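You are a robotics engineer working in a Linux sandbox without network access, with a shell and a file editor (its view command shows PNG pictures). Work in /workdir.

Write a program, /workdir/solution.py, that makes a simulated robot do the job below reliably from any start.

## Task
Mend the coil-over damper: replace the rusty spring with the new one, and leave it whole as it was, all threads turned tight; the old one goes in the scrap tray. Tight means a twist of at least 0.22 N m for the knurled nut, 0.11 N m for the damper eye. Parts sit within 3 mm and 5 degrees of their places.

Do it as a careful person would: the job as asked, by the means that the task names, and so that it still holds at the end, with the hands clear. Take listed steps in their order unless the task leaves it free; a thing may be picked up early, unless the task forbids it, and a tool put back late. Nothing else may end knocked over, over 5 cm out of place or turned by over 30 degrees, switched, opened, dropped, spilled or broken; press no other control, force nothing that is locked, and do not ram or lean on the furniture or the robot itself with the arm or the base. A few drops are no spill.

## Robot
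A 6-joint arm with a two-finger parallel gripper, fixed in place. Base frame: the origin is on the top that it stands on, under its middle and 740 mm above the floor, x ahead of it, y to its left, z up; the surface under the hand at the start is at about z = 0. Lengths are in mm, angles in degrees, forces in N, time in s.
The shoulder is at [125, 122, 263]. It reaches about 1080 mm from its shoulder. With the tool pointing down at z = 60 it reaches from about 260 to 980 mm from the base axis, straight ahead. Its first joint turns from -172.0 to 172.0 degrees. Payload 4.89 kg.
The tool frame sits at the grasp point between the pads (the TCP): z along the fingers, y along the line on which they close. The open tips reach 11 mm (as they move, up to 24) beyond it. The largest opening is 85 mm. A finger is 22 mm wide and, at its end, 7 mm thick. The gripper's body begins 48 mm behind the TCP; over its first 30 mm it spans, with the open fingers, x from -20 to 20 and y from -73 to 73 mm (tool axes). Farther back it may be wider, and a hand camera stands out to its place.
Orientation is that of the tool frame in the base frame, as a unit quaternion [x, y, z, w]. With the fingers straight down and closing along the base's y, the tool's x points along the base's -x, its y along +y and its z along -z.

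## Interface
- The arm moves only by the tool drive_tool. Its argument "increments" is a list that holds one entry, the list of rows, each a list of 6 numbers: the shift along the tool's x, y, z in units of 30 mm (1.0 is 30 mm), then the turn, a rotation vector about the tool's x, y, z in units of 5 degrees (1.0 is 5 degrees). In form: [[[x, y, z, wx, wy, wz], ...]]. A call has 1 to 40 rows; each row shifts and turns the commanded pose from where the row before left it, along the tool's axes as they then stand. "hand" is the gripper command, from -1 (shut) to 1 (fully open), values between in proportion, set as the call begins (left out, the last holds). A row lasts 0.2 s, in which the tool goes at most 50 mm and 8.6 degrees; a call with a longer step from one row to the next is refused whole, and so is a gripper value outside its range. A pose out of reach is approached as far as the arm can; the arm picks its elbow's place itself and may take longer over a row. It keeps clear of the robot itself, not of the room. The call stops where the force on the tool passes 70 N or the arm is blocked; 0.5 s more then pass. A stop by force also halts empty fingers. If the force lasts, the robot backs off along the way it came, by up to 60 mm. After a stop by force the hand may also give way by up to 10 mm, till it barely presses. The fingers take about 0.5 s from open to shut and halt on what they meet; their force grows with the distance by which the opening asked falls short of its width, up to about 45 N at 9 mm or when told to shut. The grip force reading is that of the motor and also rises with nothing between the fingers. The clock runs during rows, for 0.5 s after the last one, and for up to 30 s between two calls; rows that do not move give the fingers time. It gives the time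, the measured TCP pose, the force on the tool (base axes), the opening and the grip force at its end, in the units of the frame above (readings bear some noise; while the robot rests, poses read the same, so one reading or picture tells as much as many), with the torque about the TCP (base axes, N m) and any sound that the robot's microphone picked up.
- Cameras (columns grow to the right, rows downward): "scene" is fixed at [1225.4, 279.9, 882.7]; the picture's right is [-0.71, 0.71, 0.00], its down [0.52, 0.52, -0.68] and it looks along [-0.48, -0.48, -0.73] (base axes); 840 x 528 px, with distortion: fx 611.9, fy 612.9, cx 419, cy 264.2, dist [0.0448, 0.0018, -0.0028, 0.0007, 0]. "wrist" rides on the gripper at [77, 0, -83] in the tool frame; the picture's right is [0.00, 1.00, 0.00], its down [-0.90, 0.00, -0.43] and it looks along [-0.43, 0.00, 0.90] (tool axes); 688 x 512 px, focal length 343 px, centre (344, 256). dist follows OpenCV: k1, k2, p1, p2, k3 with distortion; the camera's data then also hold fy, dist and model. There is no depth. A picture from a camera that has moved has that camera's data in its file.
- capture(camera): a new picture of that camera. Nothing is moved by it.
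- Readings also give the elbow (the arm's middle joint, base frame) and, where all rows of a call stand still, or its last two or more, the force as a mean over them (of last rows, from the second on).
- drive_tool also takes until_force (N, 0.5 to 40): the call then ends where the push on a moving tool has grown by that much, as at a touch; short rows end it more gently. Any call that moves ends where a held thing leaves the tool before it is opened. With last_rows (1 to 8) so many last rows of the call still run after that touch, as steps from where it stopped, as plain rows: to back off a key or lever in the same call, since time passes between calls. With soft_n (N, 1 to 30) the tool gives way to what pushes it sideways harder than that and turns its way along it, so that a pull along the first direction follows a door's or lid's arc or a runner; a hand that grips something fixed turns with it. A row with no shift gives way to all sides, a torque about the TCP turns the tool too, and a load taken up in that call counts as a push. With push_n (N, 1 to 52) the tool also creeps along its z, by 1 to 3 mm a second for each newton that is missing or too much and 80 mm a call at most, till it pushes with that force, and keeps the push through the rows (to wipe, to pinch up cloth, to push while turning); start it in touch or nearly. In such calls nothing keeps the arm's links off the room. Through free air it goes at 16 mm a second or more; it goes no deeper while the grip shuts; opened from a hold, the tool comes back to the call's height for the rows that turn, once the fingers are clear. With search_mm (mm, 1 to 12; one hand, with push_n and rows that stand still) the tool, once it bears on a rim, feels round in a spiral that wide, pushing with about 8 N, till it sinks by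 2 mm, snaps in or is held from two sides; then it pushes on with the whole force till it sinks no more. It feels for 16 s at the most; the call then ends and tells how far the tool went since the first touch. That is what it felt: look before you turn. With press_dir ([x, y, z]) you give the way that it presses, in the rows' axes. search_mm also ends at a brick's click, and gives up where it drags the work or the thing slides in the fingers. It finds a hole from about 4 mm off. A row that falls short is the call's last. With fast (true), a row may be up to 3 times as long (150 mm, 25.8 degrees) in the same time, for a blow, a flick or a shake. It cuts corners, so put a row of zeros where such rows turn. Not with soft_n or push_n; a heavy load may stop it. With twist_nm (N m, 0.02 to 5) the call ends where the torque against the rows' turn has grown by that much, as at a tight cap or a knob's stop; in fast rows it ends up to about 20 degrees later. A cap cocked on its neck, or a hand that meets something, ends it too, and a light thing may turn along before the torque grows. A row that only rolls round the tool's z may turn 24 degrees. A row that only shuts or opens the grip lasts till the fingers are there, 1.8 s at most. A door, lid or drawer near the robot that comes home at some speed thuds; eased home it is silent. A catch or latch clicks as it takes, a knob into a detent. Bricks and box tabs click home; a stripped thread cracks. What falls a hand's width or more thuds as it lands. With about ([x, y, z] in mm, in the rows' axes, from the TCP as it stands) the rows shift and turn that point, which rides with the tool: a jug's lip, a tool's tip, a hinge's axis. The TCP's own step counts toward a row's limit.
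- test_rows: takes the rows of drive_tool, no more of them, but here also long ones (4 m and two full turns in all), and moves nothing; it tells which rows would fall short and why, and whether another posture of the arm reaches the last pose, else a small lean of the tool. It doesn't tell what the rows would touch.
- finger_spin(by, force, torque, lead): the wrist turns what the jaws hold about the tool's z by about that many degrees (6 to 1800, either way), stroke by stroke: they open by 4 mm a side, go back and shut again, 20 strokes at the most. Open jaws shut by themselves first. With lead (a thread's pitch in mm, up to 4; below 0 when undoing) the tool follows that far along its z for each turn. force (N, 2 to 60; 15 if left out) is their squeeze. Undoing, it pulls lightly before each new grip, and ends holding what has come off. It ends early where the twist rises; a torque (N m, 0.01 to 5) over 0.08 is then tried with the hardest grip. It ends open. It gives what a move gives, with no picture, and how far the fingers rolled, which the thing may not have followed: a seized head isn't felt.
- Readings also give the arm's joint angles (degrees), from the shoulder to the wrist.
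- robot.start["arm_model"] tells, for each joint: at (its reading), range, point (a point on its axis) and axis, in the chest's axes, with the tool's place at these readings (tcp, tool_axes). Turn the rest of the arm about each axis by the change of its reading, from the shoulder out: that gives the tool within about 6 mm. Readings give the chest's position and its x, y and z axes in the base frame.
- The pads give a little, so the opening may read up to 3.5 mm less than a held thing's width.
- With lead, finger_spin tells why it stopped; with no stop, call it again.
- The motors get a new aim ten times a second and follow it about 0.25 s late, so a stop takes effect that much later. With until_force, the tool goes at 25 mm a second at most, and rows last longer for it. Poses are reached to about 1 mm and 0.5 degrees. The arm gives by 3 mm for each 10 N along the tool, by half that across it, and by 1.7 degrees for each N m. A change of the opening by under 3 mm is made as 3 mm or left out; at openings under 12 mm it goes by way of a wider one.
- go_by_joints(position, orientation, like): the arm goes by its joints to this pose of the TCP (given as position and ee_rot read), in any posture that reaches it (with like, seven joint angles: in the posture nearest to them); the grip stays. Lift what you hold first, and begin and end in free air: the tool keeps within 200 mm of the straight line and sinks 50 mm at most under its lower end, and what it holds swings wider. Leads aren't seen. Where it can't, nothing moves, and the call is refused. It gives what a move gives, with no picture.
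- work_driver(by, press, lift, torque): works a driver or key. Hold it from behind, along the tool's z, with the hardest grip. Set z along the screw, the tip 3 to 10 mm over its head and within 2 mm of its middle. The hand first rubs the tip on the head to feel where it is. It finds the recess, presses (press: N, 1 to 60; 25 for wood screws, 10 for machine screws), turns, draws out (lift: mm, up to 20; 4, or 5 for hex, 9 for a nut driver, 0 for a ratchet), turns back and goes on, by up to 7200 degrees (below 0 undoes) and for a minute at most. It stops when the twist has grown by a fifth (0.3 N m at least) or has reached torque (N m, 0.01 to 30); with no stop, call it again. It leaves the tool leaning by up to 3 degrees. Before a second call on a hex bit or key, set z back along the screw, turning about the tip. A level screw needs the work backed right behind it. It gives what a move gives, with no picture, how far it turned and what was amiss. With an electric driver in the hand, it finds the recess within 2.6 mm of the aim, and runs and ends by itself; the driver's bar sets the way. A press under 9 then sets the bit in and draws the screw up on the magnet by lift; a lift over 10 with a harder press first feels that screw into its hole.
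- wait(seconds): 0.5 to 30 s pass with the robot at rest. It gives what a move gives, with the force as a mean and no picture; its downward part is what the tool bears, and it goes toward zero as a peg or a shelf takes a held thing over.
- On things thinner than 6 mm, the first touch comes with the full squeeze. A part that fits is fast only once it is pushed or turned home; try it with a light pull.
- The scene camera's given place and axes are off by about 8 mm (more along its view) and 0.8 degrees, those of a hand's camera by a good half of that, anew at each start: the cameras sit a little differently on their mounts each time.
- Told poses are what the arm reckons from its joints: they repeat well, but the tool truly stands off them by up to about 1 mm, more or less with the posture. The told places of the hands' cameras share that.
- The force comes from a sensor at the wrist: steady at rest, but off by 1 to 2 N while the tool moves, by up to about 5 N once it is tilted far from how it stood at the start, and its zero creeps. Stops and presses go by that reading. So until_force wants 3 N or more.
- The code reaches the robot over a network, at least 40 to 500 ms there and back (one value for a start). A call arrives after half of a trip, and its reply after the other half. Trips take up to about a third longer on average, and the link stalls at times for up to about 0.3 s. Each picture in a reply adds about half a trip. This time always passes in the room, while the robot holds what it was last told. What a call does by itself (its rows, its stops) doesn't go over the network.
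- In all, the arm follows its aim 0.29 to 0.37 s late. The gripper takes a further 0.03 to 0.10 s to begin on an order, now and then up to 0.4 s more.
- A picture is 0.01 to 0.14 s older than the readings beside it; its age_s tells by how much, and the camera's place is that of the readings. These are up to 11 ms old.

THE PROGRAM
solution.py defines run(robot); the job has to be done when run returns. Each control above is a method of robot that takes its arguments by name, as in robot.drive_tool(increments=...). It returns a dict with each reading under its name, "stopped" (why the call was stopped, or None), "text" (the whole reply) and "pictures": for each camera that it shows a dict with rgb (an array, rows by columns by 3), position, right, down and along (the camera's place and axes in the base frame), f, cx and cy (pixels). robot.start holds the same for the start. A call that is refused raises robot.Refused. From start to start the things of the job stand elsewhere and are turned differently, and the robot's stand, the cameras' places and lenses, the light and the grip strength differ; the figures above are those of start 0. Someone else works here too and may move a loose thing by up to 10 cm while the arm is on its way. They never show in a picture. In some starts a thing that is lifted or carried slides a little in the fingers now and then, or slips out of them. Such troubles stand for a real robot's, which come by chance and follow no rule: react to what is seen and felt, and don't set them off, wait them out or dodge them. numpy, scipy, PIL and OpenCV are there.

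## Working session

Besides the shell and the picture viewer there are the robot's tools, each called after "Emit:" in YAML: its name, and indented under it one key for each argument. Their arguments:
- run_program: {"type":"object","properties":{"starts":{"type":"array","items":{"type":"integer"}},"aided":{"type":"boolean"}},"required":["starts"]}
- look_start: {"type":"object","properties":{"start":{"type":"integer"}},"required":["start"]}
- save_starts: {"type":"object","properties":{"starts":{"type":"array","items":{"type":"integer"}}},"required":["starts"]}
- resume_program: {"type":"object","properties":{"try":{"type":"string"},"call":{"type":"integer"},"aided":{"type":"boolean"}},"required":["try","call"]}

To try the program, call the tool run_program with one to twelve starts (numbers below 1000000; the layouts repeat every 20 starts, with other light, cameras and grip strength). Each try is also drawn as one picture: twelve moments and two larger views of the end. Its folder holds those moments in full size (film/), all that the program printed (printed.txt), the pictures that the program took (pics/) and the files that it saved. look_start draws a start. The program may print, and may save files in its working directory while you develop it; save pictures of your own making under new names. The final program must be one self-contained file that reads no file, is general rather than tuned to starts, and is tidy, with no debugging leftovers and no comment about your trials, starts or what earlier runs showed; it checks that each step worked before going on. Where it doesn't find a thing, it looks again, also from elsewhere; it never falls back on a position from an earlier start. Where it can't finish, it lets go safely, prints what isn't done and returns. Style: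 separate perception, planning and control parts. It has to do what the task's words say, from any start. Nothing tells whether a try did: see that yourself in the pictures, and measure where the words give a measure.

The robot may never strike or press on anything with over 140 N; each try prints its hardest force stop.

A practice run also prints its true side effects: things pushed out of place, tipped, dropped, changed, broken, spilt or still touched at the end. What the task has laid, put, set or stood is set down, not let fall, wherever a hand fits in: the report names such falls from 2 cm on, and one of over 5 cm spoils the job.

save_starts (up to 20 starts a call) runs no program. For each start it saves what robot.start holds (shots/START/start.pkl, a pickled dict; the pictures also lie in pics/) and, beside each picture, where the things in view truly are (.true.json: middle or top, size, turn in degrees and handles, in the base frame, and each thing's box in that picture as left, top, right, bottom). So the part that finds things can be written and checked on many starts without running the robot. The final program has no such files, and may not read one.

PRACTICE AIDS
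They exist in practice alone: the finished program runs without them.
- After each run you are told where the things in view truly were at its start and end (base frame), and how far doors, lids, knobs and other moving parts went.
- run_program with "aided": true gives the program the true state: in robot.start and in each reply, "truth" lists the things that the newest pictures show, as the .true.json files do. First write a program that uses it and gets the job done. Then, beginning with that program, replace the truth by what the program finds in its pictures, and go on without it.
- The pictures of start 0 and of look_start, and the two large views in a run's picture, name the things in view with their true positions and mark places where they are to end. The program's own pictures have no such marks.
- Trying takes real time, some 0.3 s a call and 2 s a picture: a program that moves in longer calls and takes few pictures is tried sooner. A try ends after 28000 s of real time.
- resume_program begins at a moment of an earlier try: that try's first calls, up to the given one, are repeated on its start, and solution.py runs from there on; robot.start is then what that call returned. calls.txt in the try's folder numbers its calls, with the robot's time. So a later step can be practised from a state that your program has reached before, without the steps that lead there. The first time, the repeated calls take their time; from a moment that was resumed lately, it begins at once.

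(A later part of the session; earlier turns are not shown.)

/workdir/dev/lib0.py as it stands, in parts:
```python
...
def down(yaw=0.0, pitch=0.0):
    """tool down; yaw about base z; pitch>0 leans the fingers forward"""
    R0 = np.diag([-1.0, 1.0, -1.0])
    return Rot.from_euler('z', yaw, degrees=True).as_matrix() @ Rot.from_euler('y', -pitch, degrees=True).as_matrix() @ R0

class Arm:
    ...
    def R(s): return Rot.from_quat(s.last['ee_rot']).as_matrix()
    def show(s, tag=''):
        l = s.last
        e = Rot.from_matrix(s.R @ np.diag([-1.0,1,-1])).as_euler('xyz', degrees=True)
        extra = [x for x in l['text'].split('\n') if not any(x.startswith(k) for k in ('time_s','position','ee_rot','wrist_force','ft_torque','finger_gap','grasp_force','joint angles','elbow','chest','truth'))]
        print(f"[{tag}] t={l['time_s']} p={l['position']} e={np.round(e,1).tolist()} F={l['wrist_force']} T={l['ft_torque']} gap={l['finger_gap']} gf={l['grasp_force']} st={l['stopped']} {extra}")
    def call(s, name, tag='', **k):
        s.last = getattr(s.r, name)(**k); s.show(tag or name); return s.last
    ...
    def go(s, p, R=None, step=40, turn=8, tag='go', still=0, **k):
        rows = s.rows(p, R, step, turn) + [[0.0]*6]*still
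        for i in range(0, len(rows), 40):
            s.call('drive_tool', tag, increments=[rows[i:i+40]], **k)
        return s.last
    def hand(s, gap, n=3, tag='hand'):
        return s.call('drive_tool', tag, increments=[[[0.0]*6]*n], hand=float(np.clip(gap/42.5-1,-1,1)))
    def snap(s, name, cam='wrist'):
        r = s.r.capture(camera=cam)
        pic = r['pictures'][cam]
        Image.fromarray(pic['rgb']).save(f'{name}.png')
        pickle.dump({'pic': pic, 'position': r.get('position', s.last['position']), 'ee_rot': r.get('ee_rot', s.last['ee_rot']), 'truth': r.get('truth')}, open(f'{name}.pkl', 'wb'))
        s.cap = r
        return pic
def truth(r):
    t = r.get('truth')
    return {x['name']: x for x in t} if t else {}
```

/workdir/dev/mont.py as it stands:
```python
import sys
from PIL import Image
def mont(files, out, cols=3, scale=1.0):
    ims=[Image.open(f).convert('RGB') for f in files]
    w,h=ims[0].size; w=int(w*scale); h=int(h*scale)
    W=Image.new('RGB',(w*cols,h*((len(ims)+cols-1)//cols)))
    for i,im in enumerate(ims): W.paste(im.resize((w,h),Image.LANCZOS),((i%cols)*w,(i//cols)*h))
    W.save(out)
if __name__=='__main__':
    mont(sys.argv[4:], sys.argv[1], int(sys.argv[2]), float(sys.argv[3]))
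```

View /workdir/pics/m.png

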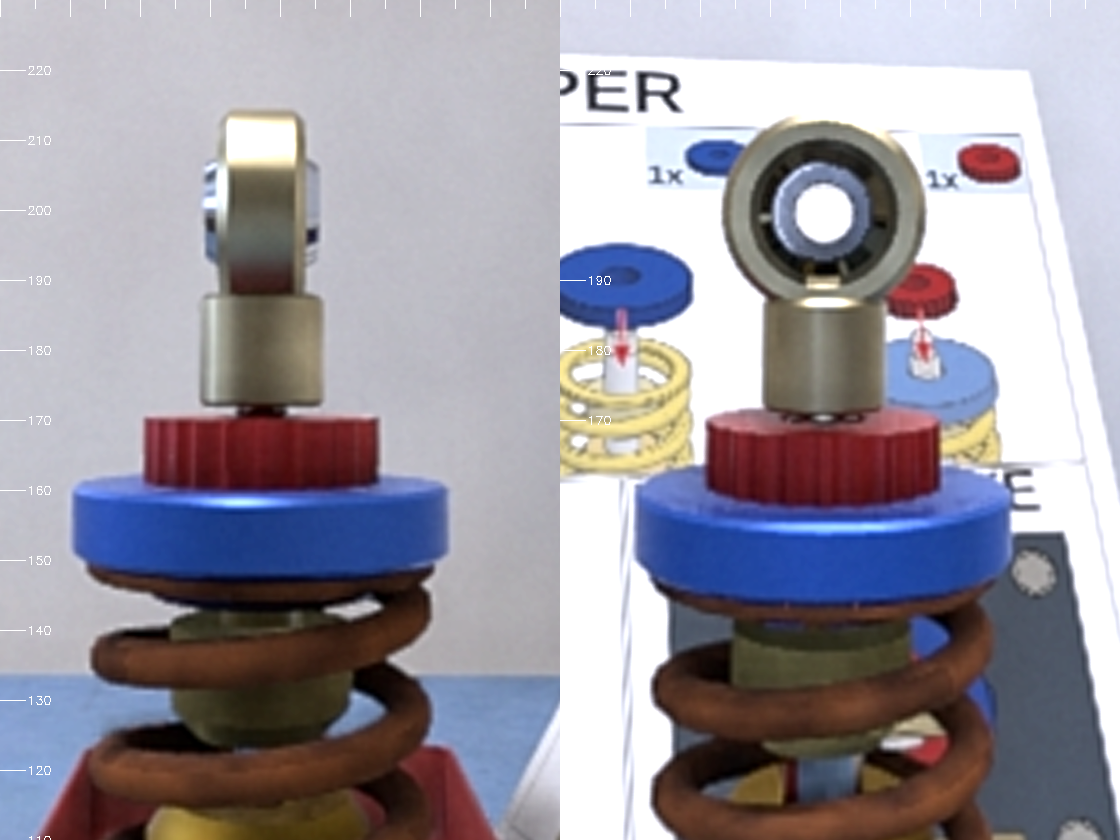

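```bash
cd /workdir; cat >> dev/lib0.py <<'EOF'
def tr(a, *names):
    r = a.r.capture(camera='scene'); T = truth(r)
    for n, t in T.items():
        if not names or any(k in n for k in names): print('    TRUE', n, t.get('centre', t.get('top')), t['size'], t['yaw'], t.get('tilt'), t.get('foot_top_z'))
    return T
def roll(a, deg, dz=0.0, step=20, tag='roll', still=0, **k):
    """deg>0: about tool z (tighten); dz along tool z"""
    n = max(1, math.ceil(abs(deg)/(step if dz == 0 else min(step, 8.5))))
    return a.call('drive_tool', tag, increments=[[[0,0,dz/n/30,0,0,deg/n/5]]*n + [[0.0]*6]*still], **k)
EOF
sed -i "s/'elbow','chest','truth'/'elbow','chest','truth','joints allow'/" dev/lib0.py
cat > dev/e2.py <<'EOF'
def run(robot):
    a = Arm(robot)
    T = truth(robot.start)
    c = np.array(T['damper eye']['centre'], float)
    a.go([c[0], c[1], 300], down(-90))
    roll(a, 90)
    a.hand(45)
    a.go([c[0], c[1], 214], still=3)
    a.snap('b0')
    a.call('drive_tool', 'shut', increments=[[[0.0]*6]*6], hand=-1)
    a.snap('b1')
    for i in range(6):
        roll(a, -5, still=3)
    tr(a, 'eye', 'nut')
    for i in range(5):
        roll(a, -30, still=3)
    tr(a, 'eye', 'nut')
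    for k in range(8):
        a.hand(45)
        roll(a, 180)
        a.call('drive_tool', 'shut', increments=[[[0.0]*6]*5], hand=-1)
        roll(a, -180, still=3)
        tr(a, 'eye', 'nut')
    a.snap('b2')
EOF
cat dev/lib0.py dev/e2.py > solution.py
```

```text
(no output)
```

Emit:
run_program:
  starts: [0]
  aided: true

```text
start 0: the program ran to its end; ended at 103 s after 61 calls; force stops 0; side effects: damper eye is still touched; picture: runs/003_start0/film.png
truly, at the start (base frame, mm): new spring middle [620.0, -234.0, 45.0], turned -122.0 degrees; spring retainer middle [810.0, -155.0, 154.0], turned 180.0 degrees; knurled nut middle [810.0, -155.0, 167.0], turned -180.0 degrees; damper eye middle [810.0, -155.0, 194.0], turned 180.0 degrees; rusty spring middle [810.0, -155.0, 107.0], turned 180.0 degrees; scrap tray top [1030.0, -155.0, 4.0], turned 180.0 degrees
truly, at the end (base frame, mm): new spring middle [620.0, -234.0, 45.0], turned -122.0 degrees; spring retainer middle [810.0, -155.0, 154.0], turned 180.0 degrees; knurled nut middle [810.0, -155.0, 167.0], turned -180.0 degrees; damper eye middle [810.0, -155.0, 199.0], turned 0.0 degrees; rusty spring middle [810.0, -155.0, 107.0], turned 180.0 degrees; scrap tray top [1030.0, -155.0, 4.0], turned 180.0 degrees; leaflet middle [929.0, -379.0, 133.0], turned -168.0 degrees; scrap tray middle [1030.0, -155.0, 20.0], turned 180.0 degrees; bearing spacer middle [1010.0, 70.0, 8.0], turned -170.0 degrees
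ut [810.0, -155.0, 167.0] [34.0, 34.0, 10.0] -180.0 0 [162.0, 172.0]
    TRUE damper eye [810.0, -155.0, 198.0] [29.0, 18.0, 42.0] 180.0 0 [177.0, 219.0]
[hand] t=76.4 p=[809.6, -154.7, 216.2] e=[-0.1, 0.1, -0.0] F=[0.4, 0.0, -0.2] T=[0.03, 0.04, 0.0] gap=45.6 gf=0.0 st=None ['mean force: [0.34, -0.08, -0.12]']
[roll] t=78.9 p=[810.0, -154.7, 214.0] e=[-0.3, 0.1, -179.9] F=[-0.6, -0.4, 0.2] T=[0.09, -0.08, 0.0] gap=45.6 gf=0.2 st=None []
[shut] t=81.0 p=[810.1, -154.8, 216.3] e=[-0.2, 0.2, -179.8] F=[-0.5, 0.2, 3.2] T=[0.02, 0.0, 0.02] gap=16.1 gf=45.1 st=None ['mean force: [-0.56, 0.07, 2.75]']
[roll] t=84.1 p=[810.1, -154.8, 216.7] e=[-0.2, 0.1, -0.3] F=[-1.1, 1.1, 6.1] T=[-0.07, 0.02, -0.02] gap=16.1 gf=44.8 st=None ['mean force: [-1.03, 0.89, 5.91]']
    TRUE knurled nut [810.0, -155.0, 167.0] [34.0, 34.0, 10.0] -180.0 0 [162.0, 172.0]
    TRUE damper eye [810.0, -155.0, 199.0] [29.0, 18.0, 42.0] 0.0 0 [177.0, 220.0]
[hand] t=86.3 p=[810.1, -154.8, 216.7] e=[-0.2, 0.1, -0.3] F=[0.0, 0.6, 0.0] T=[-0.07, -0.01, 0.01] gap=45.6 gf=0.0 st=None ['mean force: [0.04, 0.69, 0.02]']
[roll] t=88.8 p=[810.4, -154.9, 213.6] e=[0.0, 0.0, 179.7] F=[-0.8, 0.0, -0.7] T=[0.02, -0.12, 0.0] gap=45.6 gf=0.2 st=None []
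[shut] t=90.8 p=[810.4, -154.9, 213.7] e=[0.0, 0.0, 179.8] F=[-0.4, 0.7, 0.4] T=[-0.02, -0.05, 0.0] gap=18.0 gf=44.6 st=None ['mean force: [-0.46, 0.39, -0.01]']
[roll] t=94.0 p=[809.9, -154.7, 214.6] e=[-0.0, -0.1, 0.1] F=[0.2, 0.2, -0.1] T=[-0.05, 0.02, 0.01] gap=18.0 gf=44.8 st=None ['mean force: [0.02, 0.18, 0.04]']
    TRUE knurled nut [810.0, -155.0, 167.0] [34.0, 34.0, 10.0] -180.0 0 [162.0, 172.0]
    TRUE damper eye [810.0, -155.0, 199.0] [29.0, 18.0, 42.0] 180.0 0 [178.0, 221.0]
[hand] t=95.5 p=[809.9, -154.6, 214.6] e=[-0.0, -0.1, 0.1] F=[0.2, 0.4, -0.3] T=[-0.04, 0.02, 0.0] gap=44.9 gf=0.1 st=None ['mean force: [0.2, 0.31, -0.22]']
[roll] t=98.0 p=[809.9, -154.6, 214.4] e=[-0.2, -0.1, -179.9] F=[-0.4, 0.1, -0.1] T=[0.01, -0.06, 0.01] gap=44.9 gf=0.0 st=None []
[shut] t=99.9 p=[809.9, -154.7, 214.6] e=[-0.1, -0.1, -179.9] F=[-0.5, -0.1, 0.4] T=[-0.07, -0.09, 0.0] gap=18.0 gf=44.4 st=None ['mean force: [-0.5, 0.0, 0.22]']
[roll] t=103.0 p=[809.9, -154.4, 214.6] e=[-0.1, -0.1, 0.0] F=[-0.4, 0.1, -0.5] T=[-0.03, -0.05, 0.0] gap=18.0 gf=44.6 st=None ['mean force: [-0.35, 0.02, -0.3]']
    TRUE knurled nut [810.0, -155.0, 167.0] [34.0, 34.0, 10.0] -180.0 0 [162.0, 172.0]
    TRUE damper eye [810.0, -155.0, 199.0] [29.0, 18.0, 42.0] 0.0 0 [178.0, 221.0]
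```

```bash
cd /workdir; cat runs/003*/printed.txt
```

```text
[go] t=3.1 p=[809.9, -154.5, 299.9] e=[0.2, 0.1, -90.1] F=[-0.3, 1.0, -0.7] T=[-0.13, -0.05, -0.01] gap=85.2 gf=0.0 st=None []
[roll] t=4.8 p=[809.8, -154.7, 299.7] e=[0.1, 0.0, 180.0] F=[-0.5, 0.5, -0.7] T=[-0.07, -0.06, 0.0] gap=85.2 gf=0.1 st=None []
[hand] t=6.3 p=[809.8, -154.7, 299.7] e=[0.1, 0.0, 180.0] F=[-0.3, 0.4, -0.6] T=[-0.05, -0.04, 0.0] gap=45.1 gf=0.0 st=None ['mean force: [-0.35, 0.5, -0.66]']
[go] t=8.2 p=[810.0, -155.0, 213.8] e=[0.1, 0.0, 180.0] F=[-0.3, 0.4, 0.3] T=[-0.04, -0.04, 0.0] gap=45.1 gf=0.0 st=None ['mean force: [0.09, 0.26, -0.02]']
[shut] t=10.8 p=[810.0, -154.9, 214.1] e=[0.0, 0.1, 180.0] F=[-0.2, 1.2, 1.0] T=[0.0, -0.04, -0.01] gap=16.1 gf=45.7 st=None ['mean force: [-0.13, 1.07, 0.82]']
[roll] t=12.6 p=[810.0, -154.9, 214.1] e=[0.0, 0.1, -175.4] F=[-0.4, 1.1, 0.4] T=[-0.11, -0.07, -0.18] gap=16.1 gf=44.7 st=None ['mean force: [-0.46, 1.16, 0.23]']
[roll] t=14.0 p=[810.0, -154.8, 214.1] e=[0.0, 0.1, -170.2] F=[-1.1, -0.7, 0.9] T=[0.12, -0.17, -0.12] gap=16.1 gf=44.2 st=None ['mean force: [-0.98, -0.42, 0.82]']
[roll] t=15.5 p=[810.0, -154.8, 214.1] e=[0.0, 0.1, -165.2] F=[0.4, 0.8, 0.4] T=[-0.1, 0.07, -0.07] gap=16.1 gf=44.3 st=None ['mean force: [0.21, 0.85, 0.24]']
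[roll] t=17.0 p=[810.0, -154.8, 214.1] e=[0.0, 0.1, -160.0] F=[-0.1, 0.0, 0.1] T=[0.02, -0.01, -0.06] gap=16.1 gf=44.3 st=None ['mean force: [-0.27, 0.01, 0.21]']
[roll] t=18.5 p=[810.0, -154.8, 214.2] e=[0.0, 0.1, -155.0] F=[-1.1, -0.1, -0.2] T=[0.05, -0.14, -0.03] gap=16.1 gf=44.9 st=None ['mean force: [-0.79, -0.09, -0.21]']
[roll] t=20.0 p=[810.0, -154.8, 214.2] e=[0.0, 0.1, -150.0] F=[-0.2, 0.2, 0.5] T=[-0.03, -0.02, -0.01] gap=16.1 gf=44.9 st=None ['mean force: [-0.22, -0.02, 0.65]']
    TRUE knurled nut [810.0, -155.0, 167.0] [34.0, 34.0, 10.0] -180.0 0 [162.0, 172.0]
    TRUE damper eye [810.0, -155.0, 194.0] [29.0, 18.0, 42.0] -150.0 0 [173.0, 216.0]
[roll] t=21.8 p=[810.0, -154.8, 214.3] e=[0.0, 0.0, -120.0] F=[-0.1, -0.1, -0.1] T=[0.01, 0.0, 0.02] gap=16.1 gf=45.5 st=None ['mean force: [-0.04, 0.03, -0.08]']
[roll] t=23.5 p=[810.1, -154.7, 214.5] e=[0.0, 0.0, -90.1] F=[0.0, 0.4, -0.2] T=[-0.05, 0.01, 0.01] gap=16.1 gf=44.7 st=None ['mean force: [-0.14, 0.34, 0.01]']
[roll] t=25.2 p=[810.1, -154.7, 214.6] e=[-0.1, 0.1, -60.1] F=[-0.1, -0.3, 0.0] T=[0.05, -0.02, 0.01] gap=16.1 gf=44.6 st=None ['mean force: [-0.14, -0.03, 0.12]']
[roll] t=26.9 p=[810.0, -154.7, 214.7] e=[0.0, 0.0, -29.7] F=[-0.9, 0.9, 1.9] T=[-0.09, -0.08, -0.01] gap=16.1 gf=45.1 st=None ['mean force: [-0.75, 0.7, 2.03]']
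[roll] t=28.6 p=[810.0, -154.8, 214.8] e=[0.0, 0.0, 0.3] F=[-0.3, 0.2, 2.2] T=[-0.01, 0.02, -0.02] gap=16.1 gf=45.0 st=None ['mean force: [-0.33, 0.19, 2.25]']
    TRUE knurled nut [810.0, -155.0, 167.0] [34.0, 34.0, 10.0] -180.0 0 [162.0, 172.0]
    TRUE damper eye [810.0, -155.0, 195.0] [29.0, 18.0, 42.0] 0.0 0 [174.0, 216.0]
[hand] t=30.2 p=[810.1, -154.9, 213.7] e=[0.0, 0.0, 0.3] F=[-0.1, 0.3, -0.6] T=[-0.03, 0.0, 0.0] gap=45.6 gf=0.1 st=None ['mean force: [-0.04, 0.29, -0.03]']
[roll] t=32.7 p=[810.1, -155.0, 213.5] e=[-0.2, 0.0, 180.0] F=[-0.3, 0.4, -0.2] T=[-0.04, -0.06, 0.01] gap=45.6 gf=0.1 st=None []
[shut] t=34.8 p=[810.1, -155.0, 213.7] e=[-0.1, 0.0, -179.9] F=[-0.7, 0.6, 0.0] T=[-0.06, -0.09, 0.02] gap=16.1 gf=44.8 st=None ['mean force: [-0.66, 0.42, -0.15]']
[roll] t=37.9 p=[809.8, -154.6, 214.3] e=[-0.1, -0.1, 0.0] F=[-0.8, 0.0, -0.6] T=[0.02, -0.08, 0.01] gap=16.1 gf=45.1 st=None ['mean force: [-0.65, -0.16, -0.31]']
    TRUE knurled nut [810.0, -155.0, 167.0] [34.0, 34.0, 10.0] -180.0 0 [162.0, 172.0]
    TRUE damper eye [810.0, -155.0, 196.0] [29.0, 18.0, 42.0] 180.0 0 [174.0, 217.0]
[hand] t=39.5 p=[809.8, -154.6, 214.3] e=[-0.1, -0.1, 0.0] F=[-0.6, -0.1, -0.9] T=[0.02, -0.07, 0.0] gap=45.6 gf=0.1 st=None ['mean force: [-0.57, -0.02, -0.71]']
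[roll] t=42.0 p=[809.7, -154.6, 214.0] e=[0.2, 0.2, -179.9] F=[-0.2, 0.0, -0.5] T=[0.01, -0.03, 0.01] gap=45.6 gf=0.1 st=None []
[shut] t=44.1 p=[809.9, -154.6, 214.2] e=[0.1, 0.2, -180.0] F=[0.4, 0.3, -0.4] T=[-0.04, 0.04, -0.01] gap=16.1 gf=44.0 st=None ['mean force: [0.25, 0.19, -0.37]']
[roll] t=47.1 p=[810.1, -155.0, 214.8] e=[0.1, 0.2, 0.3] F=[-0.3, 0.4, 2.4] T=[-0.06, -0.07, -0.02] gap=16.1 gf=44.4 st=None ['mean force: [-0.01, 0.41, 2.19]']
    TRUE knurled nut [810.0, -155.0, 167.0] [34.0, 34.0, 10.0] -180.0 0 [162.0, 172.0]
    TRUE damper eye [810.0, -155.0, 196.0] [29.0, 18.0, 42.0] 0.0 0 [175.0, 217.0]
[hand] t=48.7 p=[810.0, -154.8, 213.8] e=[0.1, 0.2, -0.2] F=[0.0, 0.1, -0.3] T=[-0.01, -0.01, 0.02] gap=45.6 gf=0.1 st=None ['mean force: [-0.08, 0.17, 0.08]']
[roll] t=51.2 p=[810.1, -154.8, 213.5] e=[-0.1, 0.2, 179.9] F=[-0.7, 0.6, 0.1] T=[-0.07, -0.1, 0.02] gap=45.6 gf=0.1 st=None []
[shut] t=53.1 p=[810.2, -154.8, 213.8] e=[-0.0, 0.2, 179.9] F=[-0.7, 0.5, 0.4] T=[-0.02, -0.07, 0.02] gap=16.1 gf=44.7 st=None ['mean force: [-0.63, 0.35, 0.35]']
[roll] t=56.2 p=[809.9, -154.9, 214.6] e=[0.0, 0.1, 0.1] F=[-0.7, -0.4, -0.4] T=[0.0, -0.08, 0.02] gap=16.1 gf=44.7 st=None ['mean force: [-0.62, -0.3, -0.33]']
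    TRUE knurled nut [810.0, -155.0, 167.0] [34.0, 34.0, 10.0] -180.0 0 [162.0, 172.0]
    TRUE damper eye [810.0, -155.0, 197.0] [29.0, 18.0, 42.0] 180.0 0 [176.0, 218.0]
[hand] t=57.8 p=[809.9, -154.9, 214.6] e=[0.0, 0.1, 0.0] F=[-0.7, -0.1, -0.6] T=[0.01, -0.1, 0.01] gap=45.6 gf=0.2 st=None ['mean force: [-0.73, -0.09, -0.52]']
[roll] t=60.3 p=[810.0, -154.9, 214.3] e=[-0.1, 0.1, -179.9] F=[0.0, 0.3, -0.5] T=[-0.02, -0.02, 0.0] gap=45.6 gf=0.0 st=None []
[shut] t=62.2 p=[810.0, -154.9, 214.6] e=[-0.1, 0.2, -179.8] F=[-0.1, 0.0, 0.5] T=[-0.03, -0.02, -0.01] gap=16.1 gf=44.6 st=None ['mean force: [-0.11, 0.02, 0.21]']
[roll] t=65.3 p=[810.0, -154.8, 215.4] e=[0.0, 0.1, 0.6] F=[-0.2, 0.3, 1.9] T=[-0.03, -0.05, -0.02] gap=16.1 gf=45.2 st=None ['mean force: [-0.07, 0.31, 2.08]']
    TRUE knurled nut [810.0, -155.0, 167.0] [34.0, 34.0, 10.0] -180.0 0 [162.0, 172.0]
    TRUE damper eye [810.0, -155.0, 197.0] [29.0, 18.0, 42.0] 0.0 0 [176.0, 219.0]
[hand] t=66.9 p=[810.1, -154.9, 214.0] e=[0.0, 0.1, 0.0] F=[-0.5, 0.6, -0.2] T=[-0.06, -0.07, 0.01] gap=45.6 gf=0.0 st=None ['mean force: [-0.41, 0.64, 0.21]']
[roll] t=69.4 p=[810.2, -154.9, 213.8] e=[-0.1, 0.1, -179.9] F=[-0.3, 0.5, -0.3] T=[-0.05, -0.05, 0.01] gap=45.6 gf=0.1 st=None []
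[shut] t=71.3 p=[810.5, -154.7, 215.7] e=[-0.1, 0.1, -179.9] F=[-0.5, 0.5, 3.0] T=[-0.01, -0.03, -0.01] gap=16.1 gf=44.5 st=None ['mean force: [-0.32, 0.48, 2.54]']
[roll] t=74.4 p=[809.6, -154.7, 216.2] e=[-0.1, 0.1, -0.1] F=[-0.3, 0.1, 3.8] T=[0.06, 0.04, -0.02] gap=16.1 gf=44.8 st=None ['mean force: [-0.67, 0.15, 3.84]']
    TRUE knurled nut [810.0, -155.0, 167.0] [34.0, 34.0, 10.0] -180.0 0 [162.0, 172.0]
    TRUE damper eye [810.0, -155.0, 198.0] [29.0, 18.0, 42.0] 180.0 0 [177.0, 219.0]
[hand] t=76.4 p=[809.6, -154.7, 216.2] e=[-0.1, 0.1, -0.0] F=[0.4, 0.0, -0.2] T=[0.03, 0.04, 0.0] gap=45.6 gf=0.0 st=None ['mean force: [0.34, -0.08, -0.12]']
[roll] t=78.9 p=[810.0, -154.7, 214.0] e=[-0.3, 0.1, -179.9] F=[-0.6, -0.4, 0.2] T=[0.09, -0.08, 0.0] gap=45.6 gf=0.2 st=None []
[shut] t=81.0 p=[810.1, -154.8, 216.3] e=[-0.2, 0.2, -179.8] F=[-0.5, 0.2, 3.2] T=[0.02, 0.0, 0.02] gap=16.1 gf=45.1 st=None ['mean force: [-0.56, 0.07, 2.75]']
[roll] t=84.1 p=[810.1, -154.8, 216.7] e=[-0.2, 0.1, -0.3] F=[-1.1, 1.1, 6.1] T=[-0.07, 0.02, -0.02] gap=16.1 gf=44.8 st=None ['mean force: [-1.03, 0.89, 5.91]']
    TRUE knurled nut [810.0, -155.0, 167.0] [34.0, 34.0, 10.0] -180.0 0 [162.0, 172.0]
    TRUE damper eye [810.0, -155.0, 199.0] [29.0, 18.0, 42.0] 0.0 0 [177.0, 220.0]
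[hand] t=86.3 p=[810.1, -154.8, 216.7] e=[-0.2, 0.1, -0.3] F=[0.0, 0.6, 0.0] T=[-0.07, -0.01, 0.01] gap=45.6 gf=0.0 st=None ['mean force: [0.04, 0.69, 0.02]']
[roll] t=88.8 p=[810.4, -154.9, 213.6] e=[0.0, 0.0, 179.7] F=[-0.8, 0.0, -0.7] T=[0.02, -0.12, 0.0] gap=45.6 gf=0.2 st=None []
[shut] t=90.8 p=[810.4, -154.9, 213.7] e=[0.0, 0.0, 179.8] F=[-0.4, 0.7, 0.4] T=[-0.02, -0.05, 0.0] gap=18.0 gf=44.6 st=None ['mean force: [-0.46, 0.39, -0.01]']
[roll] t=94.0 p=[809.9, -154.7, 214.6] e=[-0.0, -0.1, 0.1] F=[0.2, 0.2, -0.1] T=[-0.05, 0.02, 0.01] gap=18.0 gf=44.8 st=None ['mean force: [0.02, 0.18, 0.04]']
    TRUE knurled nut [810.0, -155.0, 167.0] [34.0, 34.0, 10.0] -180.0 0 [162.0, 172.0]
    TRUE damper eye [810.0, -155.0, 199.0] [29.0, 18.0, 42.0] 180.0 0 [178.0, 221.0]
[hand] t=95.5 p=[809.9, -154.6, 214.6] e=[-0.0, -0.1, 0.1] F=[0.2, 0.4, -0.3] T=[-0.04, 0.02, 0.0] gap=44.9 gf=0.1 st=None ['mean force: [0.2, 0.31, -0.22]']
[roll] t=98.0 p=[809.9, -154.6, 214.4] e=[-0.2, -0.1, -179.9] F=[-0.4, 0.1, -0.1] T=[0.01, -0.06, 0.01] gap=44.9 gf=0.0 st=None []
[shut] t=99.9 p=[809.9, -154.7, 214.6] e=[-0.1, -0.1, -179.9] F=[-0.5, -0.1, 0.4] T=[-0.07, -0.09, 0.0] gap=18.0 gf=44.4 st=None ['mean force: [-0.5, 0.0, 0.22]']
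[roll] t=103.0 p=[809.9, -154.4, 214.6] e=[-0.1, -0.1, 0.0] F=[-0.4, 0.1, -0.5] T=[-0.03, -0.05, 0.0] gap=18.0 gf=44.6 st=None ['mean force: [-0.35, 0.02, -0.3]']
    TRUE knurled nut [810.0, -155.0, 167.0] [34.0, 34.0, 10.0] -180.0 0 [162.0, 172.0]
    TRUE damper eye [810.0, -155.0, 199.0] [29.0, 18.0, 42.0] 0.0 0 [178.0, 221.0]
```

```bash
cd /workdir; cat >> dev/lib0.py <<'EOF'
def shut(a, n=5): return a.call('drive_tool', 'shut', increments=[[[0.0]*6]*n], hand=-1)
def dz(a, d, step=10, tag='dz', still=0, **k):
    n = max(1, math.ceil(abs(d)/step))
    return a.call('drive_tool', tag, increments=[[[0,0,d/n/30,0,0,0]]*n + [[0.0]*6]*still], **k)
def sideview(a, c, name, z=190):
    a.go([c[0]-70, c[1], 300], down(0, 0), tag='-')
    a.go([c[0]-70, c[1], z], down(0, 55), tag='-'); a.snap(name)
    a.go([c[0]-70, c[1], 300], down(0, 0), tag='-')
EOF
sed -i "s/    def show(s, tag=''):/    def show(s, tag=''):\n        if tag == '-': return/" dev/lib0.py
cat > dev/e3.py <<'EOF'
def run(robot):
    a = Arm(robot)
    T = truth(robot.start)
    c = np.array(T['damper eye']['centre'], float)
    a.go([c[0], c[1], 300], down(-90))
    roll(a, 90)
    a.hand(42)
    a.go([c[0], c[1], 201], still=3)
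    for k in range(10):
        shut(a)
        roll(a, -180, tag='-')
        dz(a, -0.625, still=3, tag='stroke%d' % k)
        if k >= 6:
            dz(a, -1.5, still=3, tag='pull'); tr(a, 'eye')
            dz(a, 1.5, still=3, tag='back')
        if k == 9: break
        a.hand(42, tag='-')
        roll(a, 180, tag='-')
    dz(a, -30, step=3, still=3); tr(a, 'eye')
    a.snap('c0')
    a.go([700, -50, 240])
    a.go([700, -50, 40], still=3)
    dz(a, 25, step=1, until_force=3)
    a.call('wait', seconds=0.5)
    tr(a, 'eye')
    a.hand(42)
    tr(a, 'eye')
    dz(a, -100); a.snap('c1'); a.go([700,-50,300])
    sideview(a, c, 'c2')
    a.go([c[0], c[1], 260], down(0)); a.snap('c3')
    a.hand(55)
    a.go([c[0], c[1], 186.5], still=3); a.snap('c4')
EOF
cat dev/lib0.py dev/e3.py > solution.py
```

```text
(no output)
```

Emit:
run_program:
  starts: [0]
  aided: true

```text
start 0: the program ran to its end; ended at 150 s after 86 calls; force stops 0; side effects: none; picture: runs/004_start0/film.png
truly, at the start (base frame, mm): new spring middle [620.0, -234.0, 45.0], turned -122.0 degrees; spring retainer middle [810.0, -155.0, 154.0], turned 180.0 degrees; knurled nut middle [810.0, -155.0, 167.0], turned -180.0 degrees; damper eye middle [810.0, -155.0, 194.0], turned 180.0 degrees; rusty spring middle [810.0, -155.0, 107.0], turned 180.0 degrees; scrap tray top [1030.0, -155.0, 4.0], turned 180.0 degrees
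truly, at the end (base frame, mm): new spring middle [620.0, -234.0, 45.0], turned -122.0 degrees; spring retainer middle [810.0, -155.0, 154.0], turned 180.0 degrees; knurled nut middle [810.0, -155.0, 167.0], turned -180.0 degrees; damper eye middle [700.0, -50.0, 21.0], turned -177.0 degrees; rusty spring middle [810.0, -155.0, 107.0], turned 180.0 degrees; scrap tray top [1030.0, -155.0, 4.0], turned 180.0 degrees; leaflet middle [929.0, -379.0, 133.0], turned -168.0 degrees; scrap tray middle [1030.0, -155.0, 20.0], turned 180.0 degrees; bearing spacer middle [1010.0, 70.0, 8.0], turned -170.0 degrees
=[0.1, -0.2, -0.0] F=[0.3, -0.1, 0.1] T=[0.04, 0.03, 0.0] gap=18.0 gf=45.1 st=None ['mean force: [0.27, -0.07, 0.2]']
    TRUE damper eye [810.0, -155.0, 201.0] [29.0, 18.0, 42.0] -177.0 0 [180.0, 222.0]
[back] t=120.2 p=[809.6, -154.5, 207.1] e=[0.1, -0.2, -0.0] F=[-0.1, -0.6, -0.2] T=[0.11, -0.03, 0.0] gap=18.0 gf=45.0 st=None ['mean force: [-0.03, -0.51, -0.27]']
[dz] t=123.5 p=[809.3, -155.1, 237.5] e=[0.1, -0.2, -0.0] F=[-0.4, 0.3, -1.2] T=[-0.03, -0.05, 0.0] gap=18.0 gf=45.1 st=None ['mean force: [-0.43, 0.42, -1.42]']
    TRUE damper eye [809.0, -155.0, 230.0] [29.0, 18.0, 42.0] -177.0 0 [209.0, 251.0]
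[go] t=125.3 p=[699.7, -49.9, 239.7] e=[0.1, -0.2, -0.0] F=[-0.3, -0.2, -1.1] T=[0.04, -0.06, 0.01] gap=18.0 gf=44.3 st=None []
[go] t=127.6 p=[699.5, -49.9, 41.0] e=[0.1, -0.2, -0.0] F=[-0.1, 0.1, -0.2] T=[0.0, -0.01, 0.02] gap=18.0 gf=44.8 st=None ['mean force: [0.1, 0.0, -0.69]']
[dz] t=131.2 p=[699.8, -50.1, 28.7] e=[0.1, -0.2, -0.0] F=[-0.5, 0.2, 0.1] T=[-0.02, -0.07, 0.01] gap=18.0 gf=44.8 st=stopped in row 15: the force on the tool changed by as much as was asked; the commanded pose now lies on the row's line, as far along as the tool got ["stopped in row 15: the force on the tool changed by as much as was asked; the commanded pose now lies on the row's line, as far along as the tool got"]
[wait] t=132.3 p=[699.8, -50.1, 28.7] e=[0.1, -0.2, -0.0] F=[-0.7, 0.2, -0.1] T=[-0.02, -0.1, 0.01] gap=18.0 gf=45.0 st=None ['mean force: [-0.4, 0.16, -0.2]']
    TRUE damper eye [700.0, -50.0, 21.0] [29.0, 18.0, 42.0] -177.0 0 [0.0, 43.0]
[hand] t=134.1 p=[699.8, -50.1, 28.7] e=[0.1, -0.2, -0.0] F=[-0.5, 0.0, -0.3] T=[0.01, -0.08, 0.0] gap=42.0 gf=0.1 st=None ['mean force: [-0.46, 0.09, -0.31]']
    TRUE damper eye [700.0, -50.0, 21.0] [29.0, 18.0, 42.0] -177.0 0 [0.0, 43.0]
[dz] t=136.8 p=[699.7, -49.9, 128.4] e=[0.1, -0.2, -0.0] F=[-0.5, 0.5, -0.8] T=[-0.06, -0.09, 0.0] gap=42.0 gf=0.0 st=None []
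[go] t=138.8 p=[700.4, -50.0, 299.9] e=[0.1, -0.2, -0.0] F=[-0.1, 0.0, -1.2] T=[0.0, -0.02, 0.0] gap=42.0 gf=0.2 st=None []
[go] t=146.0 p=[810.3, -155.3, 260.1] e=[-0.1, 0.3, -0.1] F=[-0.7, -0.2, 0.5] T=[0.04, -0.11, 0.0] gap=42.0 gf=0.1 st=None []
[hand] t=147.8 p=[810.2, -155.5, 259.9] e=[-0.1, 0.2, -0.1] F=[-1.0, -0.3, 0.4] T=[0.06, -0.14, 0.0] gap=54.7 gf=0.1 st=None ['mean force: [-0.8, -0.27, 0.5]']
[go] t=149.5 p=[809.8, -155.2, 186.2] e=[-0.1, 0.2, -0.1] F=[-0.4, 0.2, 0.3] T=[-0.01, -0.06, 0.01] gap=54.7 gf=0.0 st=None ['mean force: [-0.05, 0.0, -0.3]']
```

```bash
cd /workdir; head -c 5000 runs/004*/printed.txt; python3 dev/mont.py pics/m.png 2 1 runs/004_start0/c[0134].png;python3 dev/rect.py pics/m2.png 810 -155 140 200 8 runs/004_start0/c2.pkl
```

```text
[go] t=3.1 p=[810.0, -154.2, 299.2] e=[-0.0, 0.2, -90.2] F=[-0.4, 1.0, -0.6] T=[-0.14, -0.06, -0.01] gap=85.2 gf=0.0 st=None []
[roll] t=4.8 p=[810.0, -155.0, 299.4] e=[-0.0, 0.2, 179.8] F=[-0.8, 0.4, -0.6] T=[-0.06, -0.11, 0.0] gap=85.2 gf=0.0 st=None []
[hand] t=6.5 p=[810.0, -155.0, 299.4] e=[-0.0, 0.2, 179.9] F=[-0.7, 0.4, -0.7] T=[-0.05, -0.09, 0.0] gap=42.5 gf=0.0 st=None ['mean force: [-0.69, 0.51, -0.61]']
[go] t=8.4 p=[808.8, -155.1, 201.6] e=[-0.1, -0.0, 179.9] F=[-0.3, 0.2, 0.2] T=[-0.02, -0.06, 0.01] gap=42.5 gf=0.1 st=None ['mean force: [0.01, 0.15, -0.24]']
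[shut] t=10.5 p=[808.8, -154.9, 201.8] e=[-0.1, -0.0, 179.9] F=[0.1, 1.5, 0.3] T=[0.01, -0.02, 0.01] gap=18.0 gf=44.1 st=None ['mean force: [0.05, 1.11, 0.34]']
[stroke0] t=14.7 p=[811.0, -154.8, 202.7] e=[-0.0, -0.2, 0.3] F=[4.2, 0.1, 0.1] T=[-0.26, -0.12, -0.02] gap=18.0 gf=44.2 st=None ['mean force: [4.09, 1.1, 1.7]']
[shut] t=21.2 p=[809.7, -154.7, 202.2] e=[0.0, -0.1, 180.0] F=[-0.2, -1.0, 0.9] T=[0.03, -0.03, -0.02] gap=18.0 gf=44.9 st=None ['mean force: [-0.07, -0.49, 0.69]']
[stroke1] t=25.1 p=[810.6, -155.0, 203.0] e=[0.1, -0.3, 0.3] F=[4.1, 0.7, 1.3] T=[-0.11, -0.08, -0.02] gap=18.0 gf=45.5 st=None ['mean force: [4.22, 0.53, 1.27]']
[shut] t=31.4 p=[809.4, -155.0, 202.7] e=[-0.2, 0.1, 180.0] F=[0.6, -0.9, -0.3] T=[-0.04, 0.04, -0.02] gap=18.0 gf=45.1 st=None ['mean force: [0.46, -0.43, -0.07]']
[stroke2] t=35.4 p=[810.5, -155.0, 203.3] e=[-0.1, -0.3, 0.5] F=[5.4, -1.1, -0.2] T=[0.03, -0.07, -0.01] gap=18.0 gf=45.0 st=None ['mean force: [5.44, -1.1, -0.38]']
[shut] t=42.1 p=[809.2, -154.9, 203.4] e=[-0.1, -0.0, 179.9] F=[0.1, 0.8, 0.1] T=[0.02, 0.0, -0.02] gap=18.0 gf=45.0 st=None ['mean force: [0.16, 0.79, -0.17]']
[stroke3] t=46.1 p=[810.7, -154.8, 203.8] e=[-0.0, -0.3, 0.3] F=[5.3, 0.0, -0.4] T=[-0.07, -0.07, -0.02] gap=18.0 gf=45.2 st=None ['mean force: [5.18, 0.04, -0.43]']
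[shut] t=52.6 p=[809.3, -154.9, 203.4] e=[-0.1, 0.0, 180.0] F=[-0.4, 1.0, 0.2] T=[0.02, -0.08, -0.02] gap=18.0 gf=44.8 st=None ['mean force: [-0.49, 0.63, 0.22]']
[stroke4] t=56.6 p=[810.5, -154.9, 204.4] e=[-0.0, -0.3, 0.5] F=[5.5, 0.2, 0.1] T=[-0.05, -0.05, -0.02] gap=18.0 gf=44.4 st=None ['mean force: [5.52, 0.03, 0.12]']
[shut] t=63.0 p=[809.3, -154.7, 204.1] e=[-0.1, -0.0, 179.9] F=[-0.9, 0.7, 0.4] T=[0.05, -0.16, -0.02] gap=18.0 gf=44.7 st=None ['mean force: [-0.8, 0.47, 0.08]']
[stroke5] t=67.0 p=[810.7, -154.6, 204.8] e=[-0.1, -0.3, 0.2] F=[5.1, -0.5, -0.1] T=[0.02, -0.13, 0.0] gap=18.0 gf=44.7 st=None ['mean force: [5.01, -0.54, -0.04]']
[shut] t=73.5 p=[809.4, -154.8, 204.4] e=[-0.2, 0.0, -179.9] F=[-0.6, 1.1, -0.1] T=[-0.01, -0.14, 0.0] gap=18.0 gf=45.1 st=None ['mean force: [-0.66, 0.93, -0.27]']
[stroke6] t=77.5 p=[810.6, -154.8, 205.3] e=[-0.1, -0.2, 0.5] F=[5.4, -0.4, -0.3] T=[-0.16, -0.2, -0.01] gap=18.0 gf=44.5 st=None ['mean force: [5.48, -0.32, -0.07]']
[pull] t=79.0 p=[810.6, -154.8, 205.3] e=[-0.1, -0.2, 0.5] F=[6.5, -0.9, -3.8] T=[-0.17, -0.19, -0.02] gap=18.0 gf=45.3 st=None ['mean force: [6.37, -0.75, -3.66]']
    TRUE damper eye [810.0, -155.0, 199.0] [29.0, 18.0, 42.0] 3.0 0 [177.0, 220.0]
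[back] t=80.6 p=[810.6, -154.8, 205.3] e=[-0.1, -0.2, 0.5] F=[5.5, -0.3, 0.1] T=[-0.17, -0.15, -0.01] gap=18.0 gf=45.3 st=None ['mean force: [5.5, -0.44, -0.04]']
[shut] t=86.9 p=[809.6, -154.8, 205.3] e=[0.0, 0.0, 180.0] F=[-0.1, 0.9, 0.5] T=[0.03, -0.07, -0.02] gap=18.0 gf=45.1 st=None ['mean force: [-0.2, 0.62, 0.33]']
[stroke7] t=90.9 p=[810.2, -154.9, 206.0] e=[0.1, -0.2, 0.3] F=[4.5, -0.1, -0.7] T=[0.0, 0.0, 0.0] gap=18.0 gf=45.4 st=None ['mean force: [4.47, 0.06, -0.58]']
[pull] t=92.4 p=[810.1, -155.1, 206.4] e=[0.2, -0.2, 0.3] F=[3.9, 1.0, -1.8] T=[0.0, -0.01, 0.0] gap=18.0 gf=45.3 st=None ['mean force: [3.98, 0.99, -1.82]']
    TRUE damper eye [810.0, -155.0, 200.0] [29.0, 18.0, 42.0] -176.0 0 [178.0, 221.0]
[back] t=94.0 p=[810.2, -155.0, 206.0] e=[0.1, -0.2, -0.0] F=[0.6, 0.6, -0.4] T=[-0.05, 0.02, 0.0] gap=18.0 gf=44.8 st=None ['mean force: [1.07, 0.38, -0.45]']
[shut] t=99.9 p=[809.7, -154.7, 205.9] e=[-0.0, -0.1, -179.9] F=[0.2, 0.1, 0.2] T=[0.0, -0.01, 0.0] gap=18.0 gf=44.8 st=None ['mean force: [0.08, 0.18, 0.19]']
[stroke8] t=104.0 p=[809.8, -154.9, 206.6] e=[0.1, -0.2, -0.2] F=[-0.4, 0.3, -0.6] T=[-0.01, -0.07, 0.01] gap=18.0 gf=44.3 st=None ['mean force: [-0.19, 0.06, -0.42]']
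[pull] t=105.5 p=[809.8, -154.8, 207.8] e=[0.1, -0.2, -0.2] F=[-0.3, -0.1, -0.8] T=[0.04, -0.06, 0.0] gap=18.0 gf=45.1 st=None ['mean force: [-0.18, 0.08, -0.66]']
    TRUE damper eye [810.0, -155.0, 201.0] [29.0, 18.0, 42.0] 3.0 0 [180.0, 222.0]
[back] t=107.0 p=[809.8, -154.7, 206.5] e=[0.1, -0.2, -0.2] F=[-0.3, 0.1, 0.0] T=[-0.01, -0.06, 0.01] gap=18.0 gf=44.8 st=None ['mean force: [-0.05, -0.06, -0.1]']
[shut] t=113.1 p=[810.1, -154.8, 206.6] e=[0.1, -0.2, -179.9] F=[-0.1, 0.2, 0.5] T=[-0.04, 0.0, 0.0] gap=18.0 gf=45.3 st=None ['mean force: [-0.21, 0.18, 0.56]']
[stroke9] t=117.1 p=[809.6, -154.6, 207.4] e=[0.1, -0.2, -0.0] F=[0.5, 0.2, 0.2] T=[0.0, 
```

View /workdir/pics/m.png

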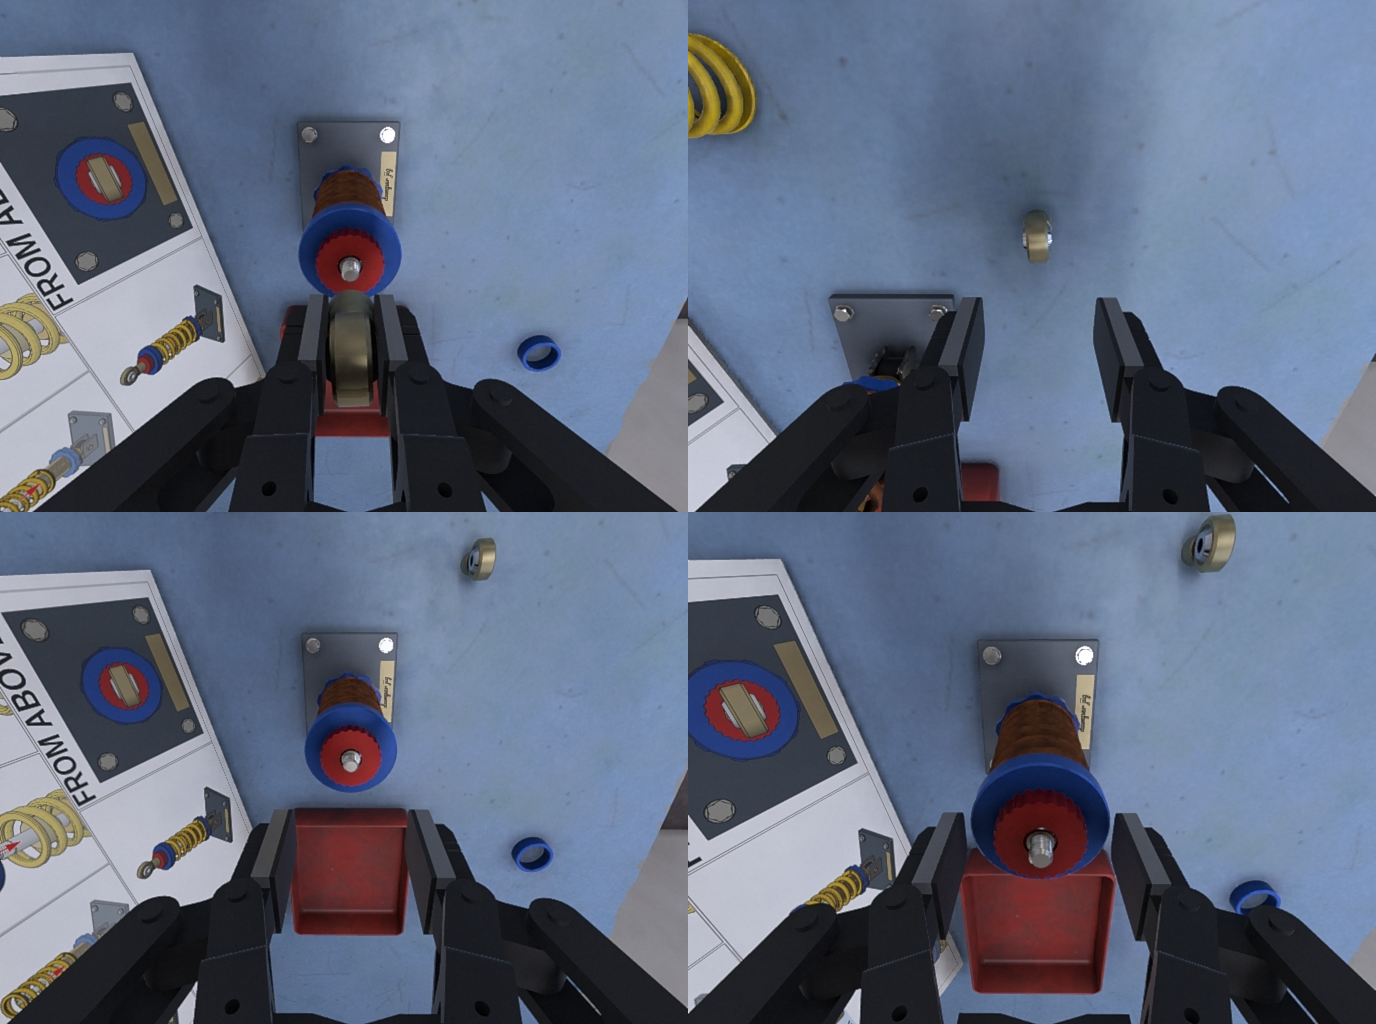

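View /workdir/pics/m2.png

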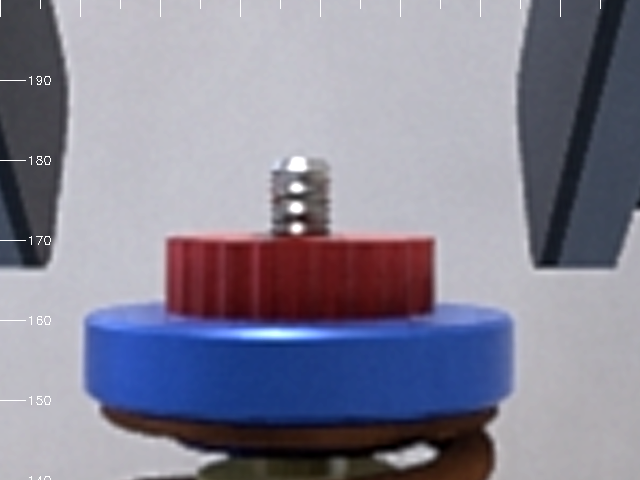

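```bash
cd /workdir; cat > dev/e4.py <<'EOF'
def run(robot):
    a = Arm(robot)
    if 'position' not in a.last: a.call('wait', seconds=0.5)
    c = np.array([810,-155.])
    a.go([c[0], c[1], 186.5], down(0), still=3)
    shut(a)
    for i in range(5):
        roll(a, -5, still=3)
    tr(a, 'nut', 'retainer', 'rusty')
    for k in range(3):
        a.call('finger_spin', by=-1080, force=30, lead=-1.25)
        tr(a, 'nut', 'retainer', 'rusty')
        if a.last['finger_gap'] < 36: break
    a.snap('d0')
EOF
cat dev/lib0.py dev/e4.py > solution.py
```

```text
(no output)
```

Emit:
resume_program:
  try: "004_start0"
  call: 85
  aided: true

```text
start 0: the program ran to its end; ended at 355 s after 15 calls; force stops 0; side effects: damper nut is still touched; picture: runs/005_start0/film.png
truly, at the start (base frame, mm): new spring middle [620.0, -234.0, 45.0], turned -122.0 degrees; spring retainer middle [810.0, -155.0, 154.0], turned 180.0 degrees; knurled nut middle [810.0, -155.0, 167.0], turned -180.0 degrees; damper eye middle [810.0, -155.0, 194.0], turned 180.0 degrees; rusty spring middle [810.0, -155.0, 107.0], turned 180.0 degrees; scrap tray top [1030.0, -155.0, 4.0], turned 180.0 degrees
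truly, at the end (base frame, mm): new spring middle [620.0, -234.0, 45.0], turned -122.0 degrees; spring retainer middle [810.0, -155.0, 154.0], turned -180.0 degrees; knurled nut middle [810.0, -155.0, 181.0], turned -55.0 degrees; damper eye middle [700.0, -50.0, 21.0], turned -177.0 degrees; rusty spring middle [810.0, -155.0, 107.0], turned -180.0 degrees; scrap tray top [1030.0, -155.0, 4.0], turned 180.0 degrees; leaflet middle [929.0, -379.0, 133.0], turned -168.0 degrees; scrap tray middle [1030.0, -155.0, 20.0], turned 180.0 degrees; bearing spacer middle [1010.0, 70.0, 8.0], turned -170.0 degrees
1.1, -0.1] T=[-0.16, -0.02, -0.33] gap=34.1 gf=45.0 st=None ['mean force: [0.11, -0.04, -0.01]']
[roll] t=156.1 p=[809.9, -154.7, 186.9] e=[-0.2, -0.1, 9.8] F=[0.7, -1.9, 0.1] T=[-0.05, 0.0, -0.24] gap=34.1 gf=45.0 st=None ['mean force: [0.12, 0.52, 0.43]']
[roll] t=157.6 p=[809.9, -154.7, 186.9] e=[-0.1, -0.1, 14.8] F=[-0.5, 0.3, -0.2] T=[0.0, -0.08, -0.2] gap=34.1 gf=44.9 st=None ['mean force: [-0.25, 0.26, -0.14]']
[roll] t=159.0 p=[809.9, -154.8, 186.9] e=[-0.1, -0.1, 19.8] F=[-0.1, 0.2, -0.1] T=[-0.01, -0.01, -0.16] gap=34.1 gf=45.0 st=None ['mean force: [0.0, 0.2, -0.18]']
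[roll] t=160.5 p=[809.9, -154.8, 186.9] e=[-0.1, -0.1, 25.0] F=[0.0, 0.1, 0.4] T=[-0.01, 0.0, -0.08] gap=34.1 gf=44.9 st=None ['mean force: [0.15, 0.13, 0.37]']
    TRUE spring retainer [810.0, -155.0, 154.0] [54.0, 54.0, 16.0] -180.0 0 [146.0, 162.0]
    TRUE knurled nut [810.0, -155.0, 167.0] [34.0, 34.0, 10.0] -158.0 0 [162.0, 172.0]
    TRUE rusty spring [810.0, -155.0, 107.0] [53.0, 53.0, 91.0] -180.0 0 [61.0, 153.0]
[finger_spin] t=226.7 p=[810.2, -155.3, 190.8] e=[-0.5, -0.8, 124.3] F=[-0.9, -0.1, 0.2] T=[0.04, -0.13, 0.0] gap=50.9 gf=0.1 st=None ['mean force: [-0.92, -0.18, 0.26]', 'fingers rolled: -820.0', 'strokes: 6']
    TRUE spring retainer [810.0, -155.0, 154.0] [54.0, 54.0, 16.0] -180.0 0 [146.0, 162.0]
    TRUE knurled nut [810.0, -155.0, 170.0] [34.0, 34.0, 10.0] -59.0 0 [165.0, 175.0]
    TRUE rusty spring [810.0, -155.0, 107.0] [53.0, 53.0, 91.0] -180.0 0 [61.0, 153.0]
[finger_spin] t=292.9 p=[810.3, -154.7, 193.8] e=[0.6, -0.9, 124.0] F=[-0.3, 0.6, -0.6] T=[-0.06, -0.03, 0.0] gap=50.4 gf=0.0 st=None ['mean force: [-0.33, 0.64, -0.62]', 'fingers rolled: -720.0', 'strokes: 5']
    TRUE spring retainer [810.0, -155.0, 154.0] [54.0, 54.0, 16.0] -180.0 0 [146.0, 162.0]
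    TRUE knurled nut [810.0, -155.0, 173.0] [34.0, 34.0, 10.0] -61.0 0 [168.0, 178.0]
    TRUE rusty spring [810.0, -155.0, 107.0] [53.0, 53.0, 91.0] -180.0 0 [61.0, 153.0]
[finger_spin] t=355.2 p=[810.8, -154.4, 201.2] e=[1.5, -0.6, 134.1] F=[-0.5, 0.8, -0.2] T=[-0.1, -0.08, -0.01] gap=33.6 gf=44.6 st=it has come off its thread and is still held ['fingers rolled: -730.0', 'strokes: 5', 'stopped: it has come off its thread and is still held']
    TRUE spring retainer [810.0, -155.0, 154.0] [54.0, 54.0, 16.0] -180.0 0 [146.0, 162.0]
    TRUE knurled nut [810.0, -155.0, 181.0] [34.0, 34.0, 10.0] -55.0 2 [175.0, 186.0]
    TRUE rusty spring [810.0, -155.0, 107.0] [53.0, 53.0, 91.0] -180.0 0 [61.0, 153.0]
```

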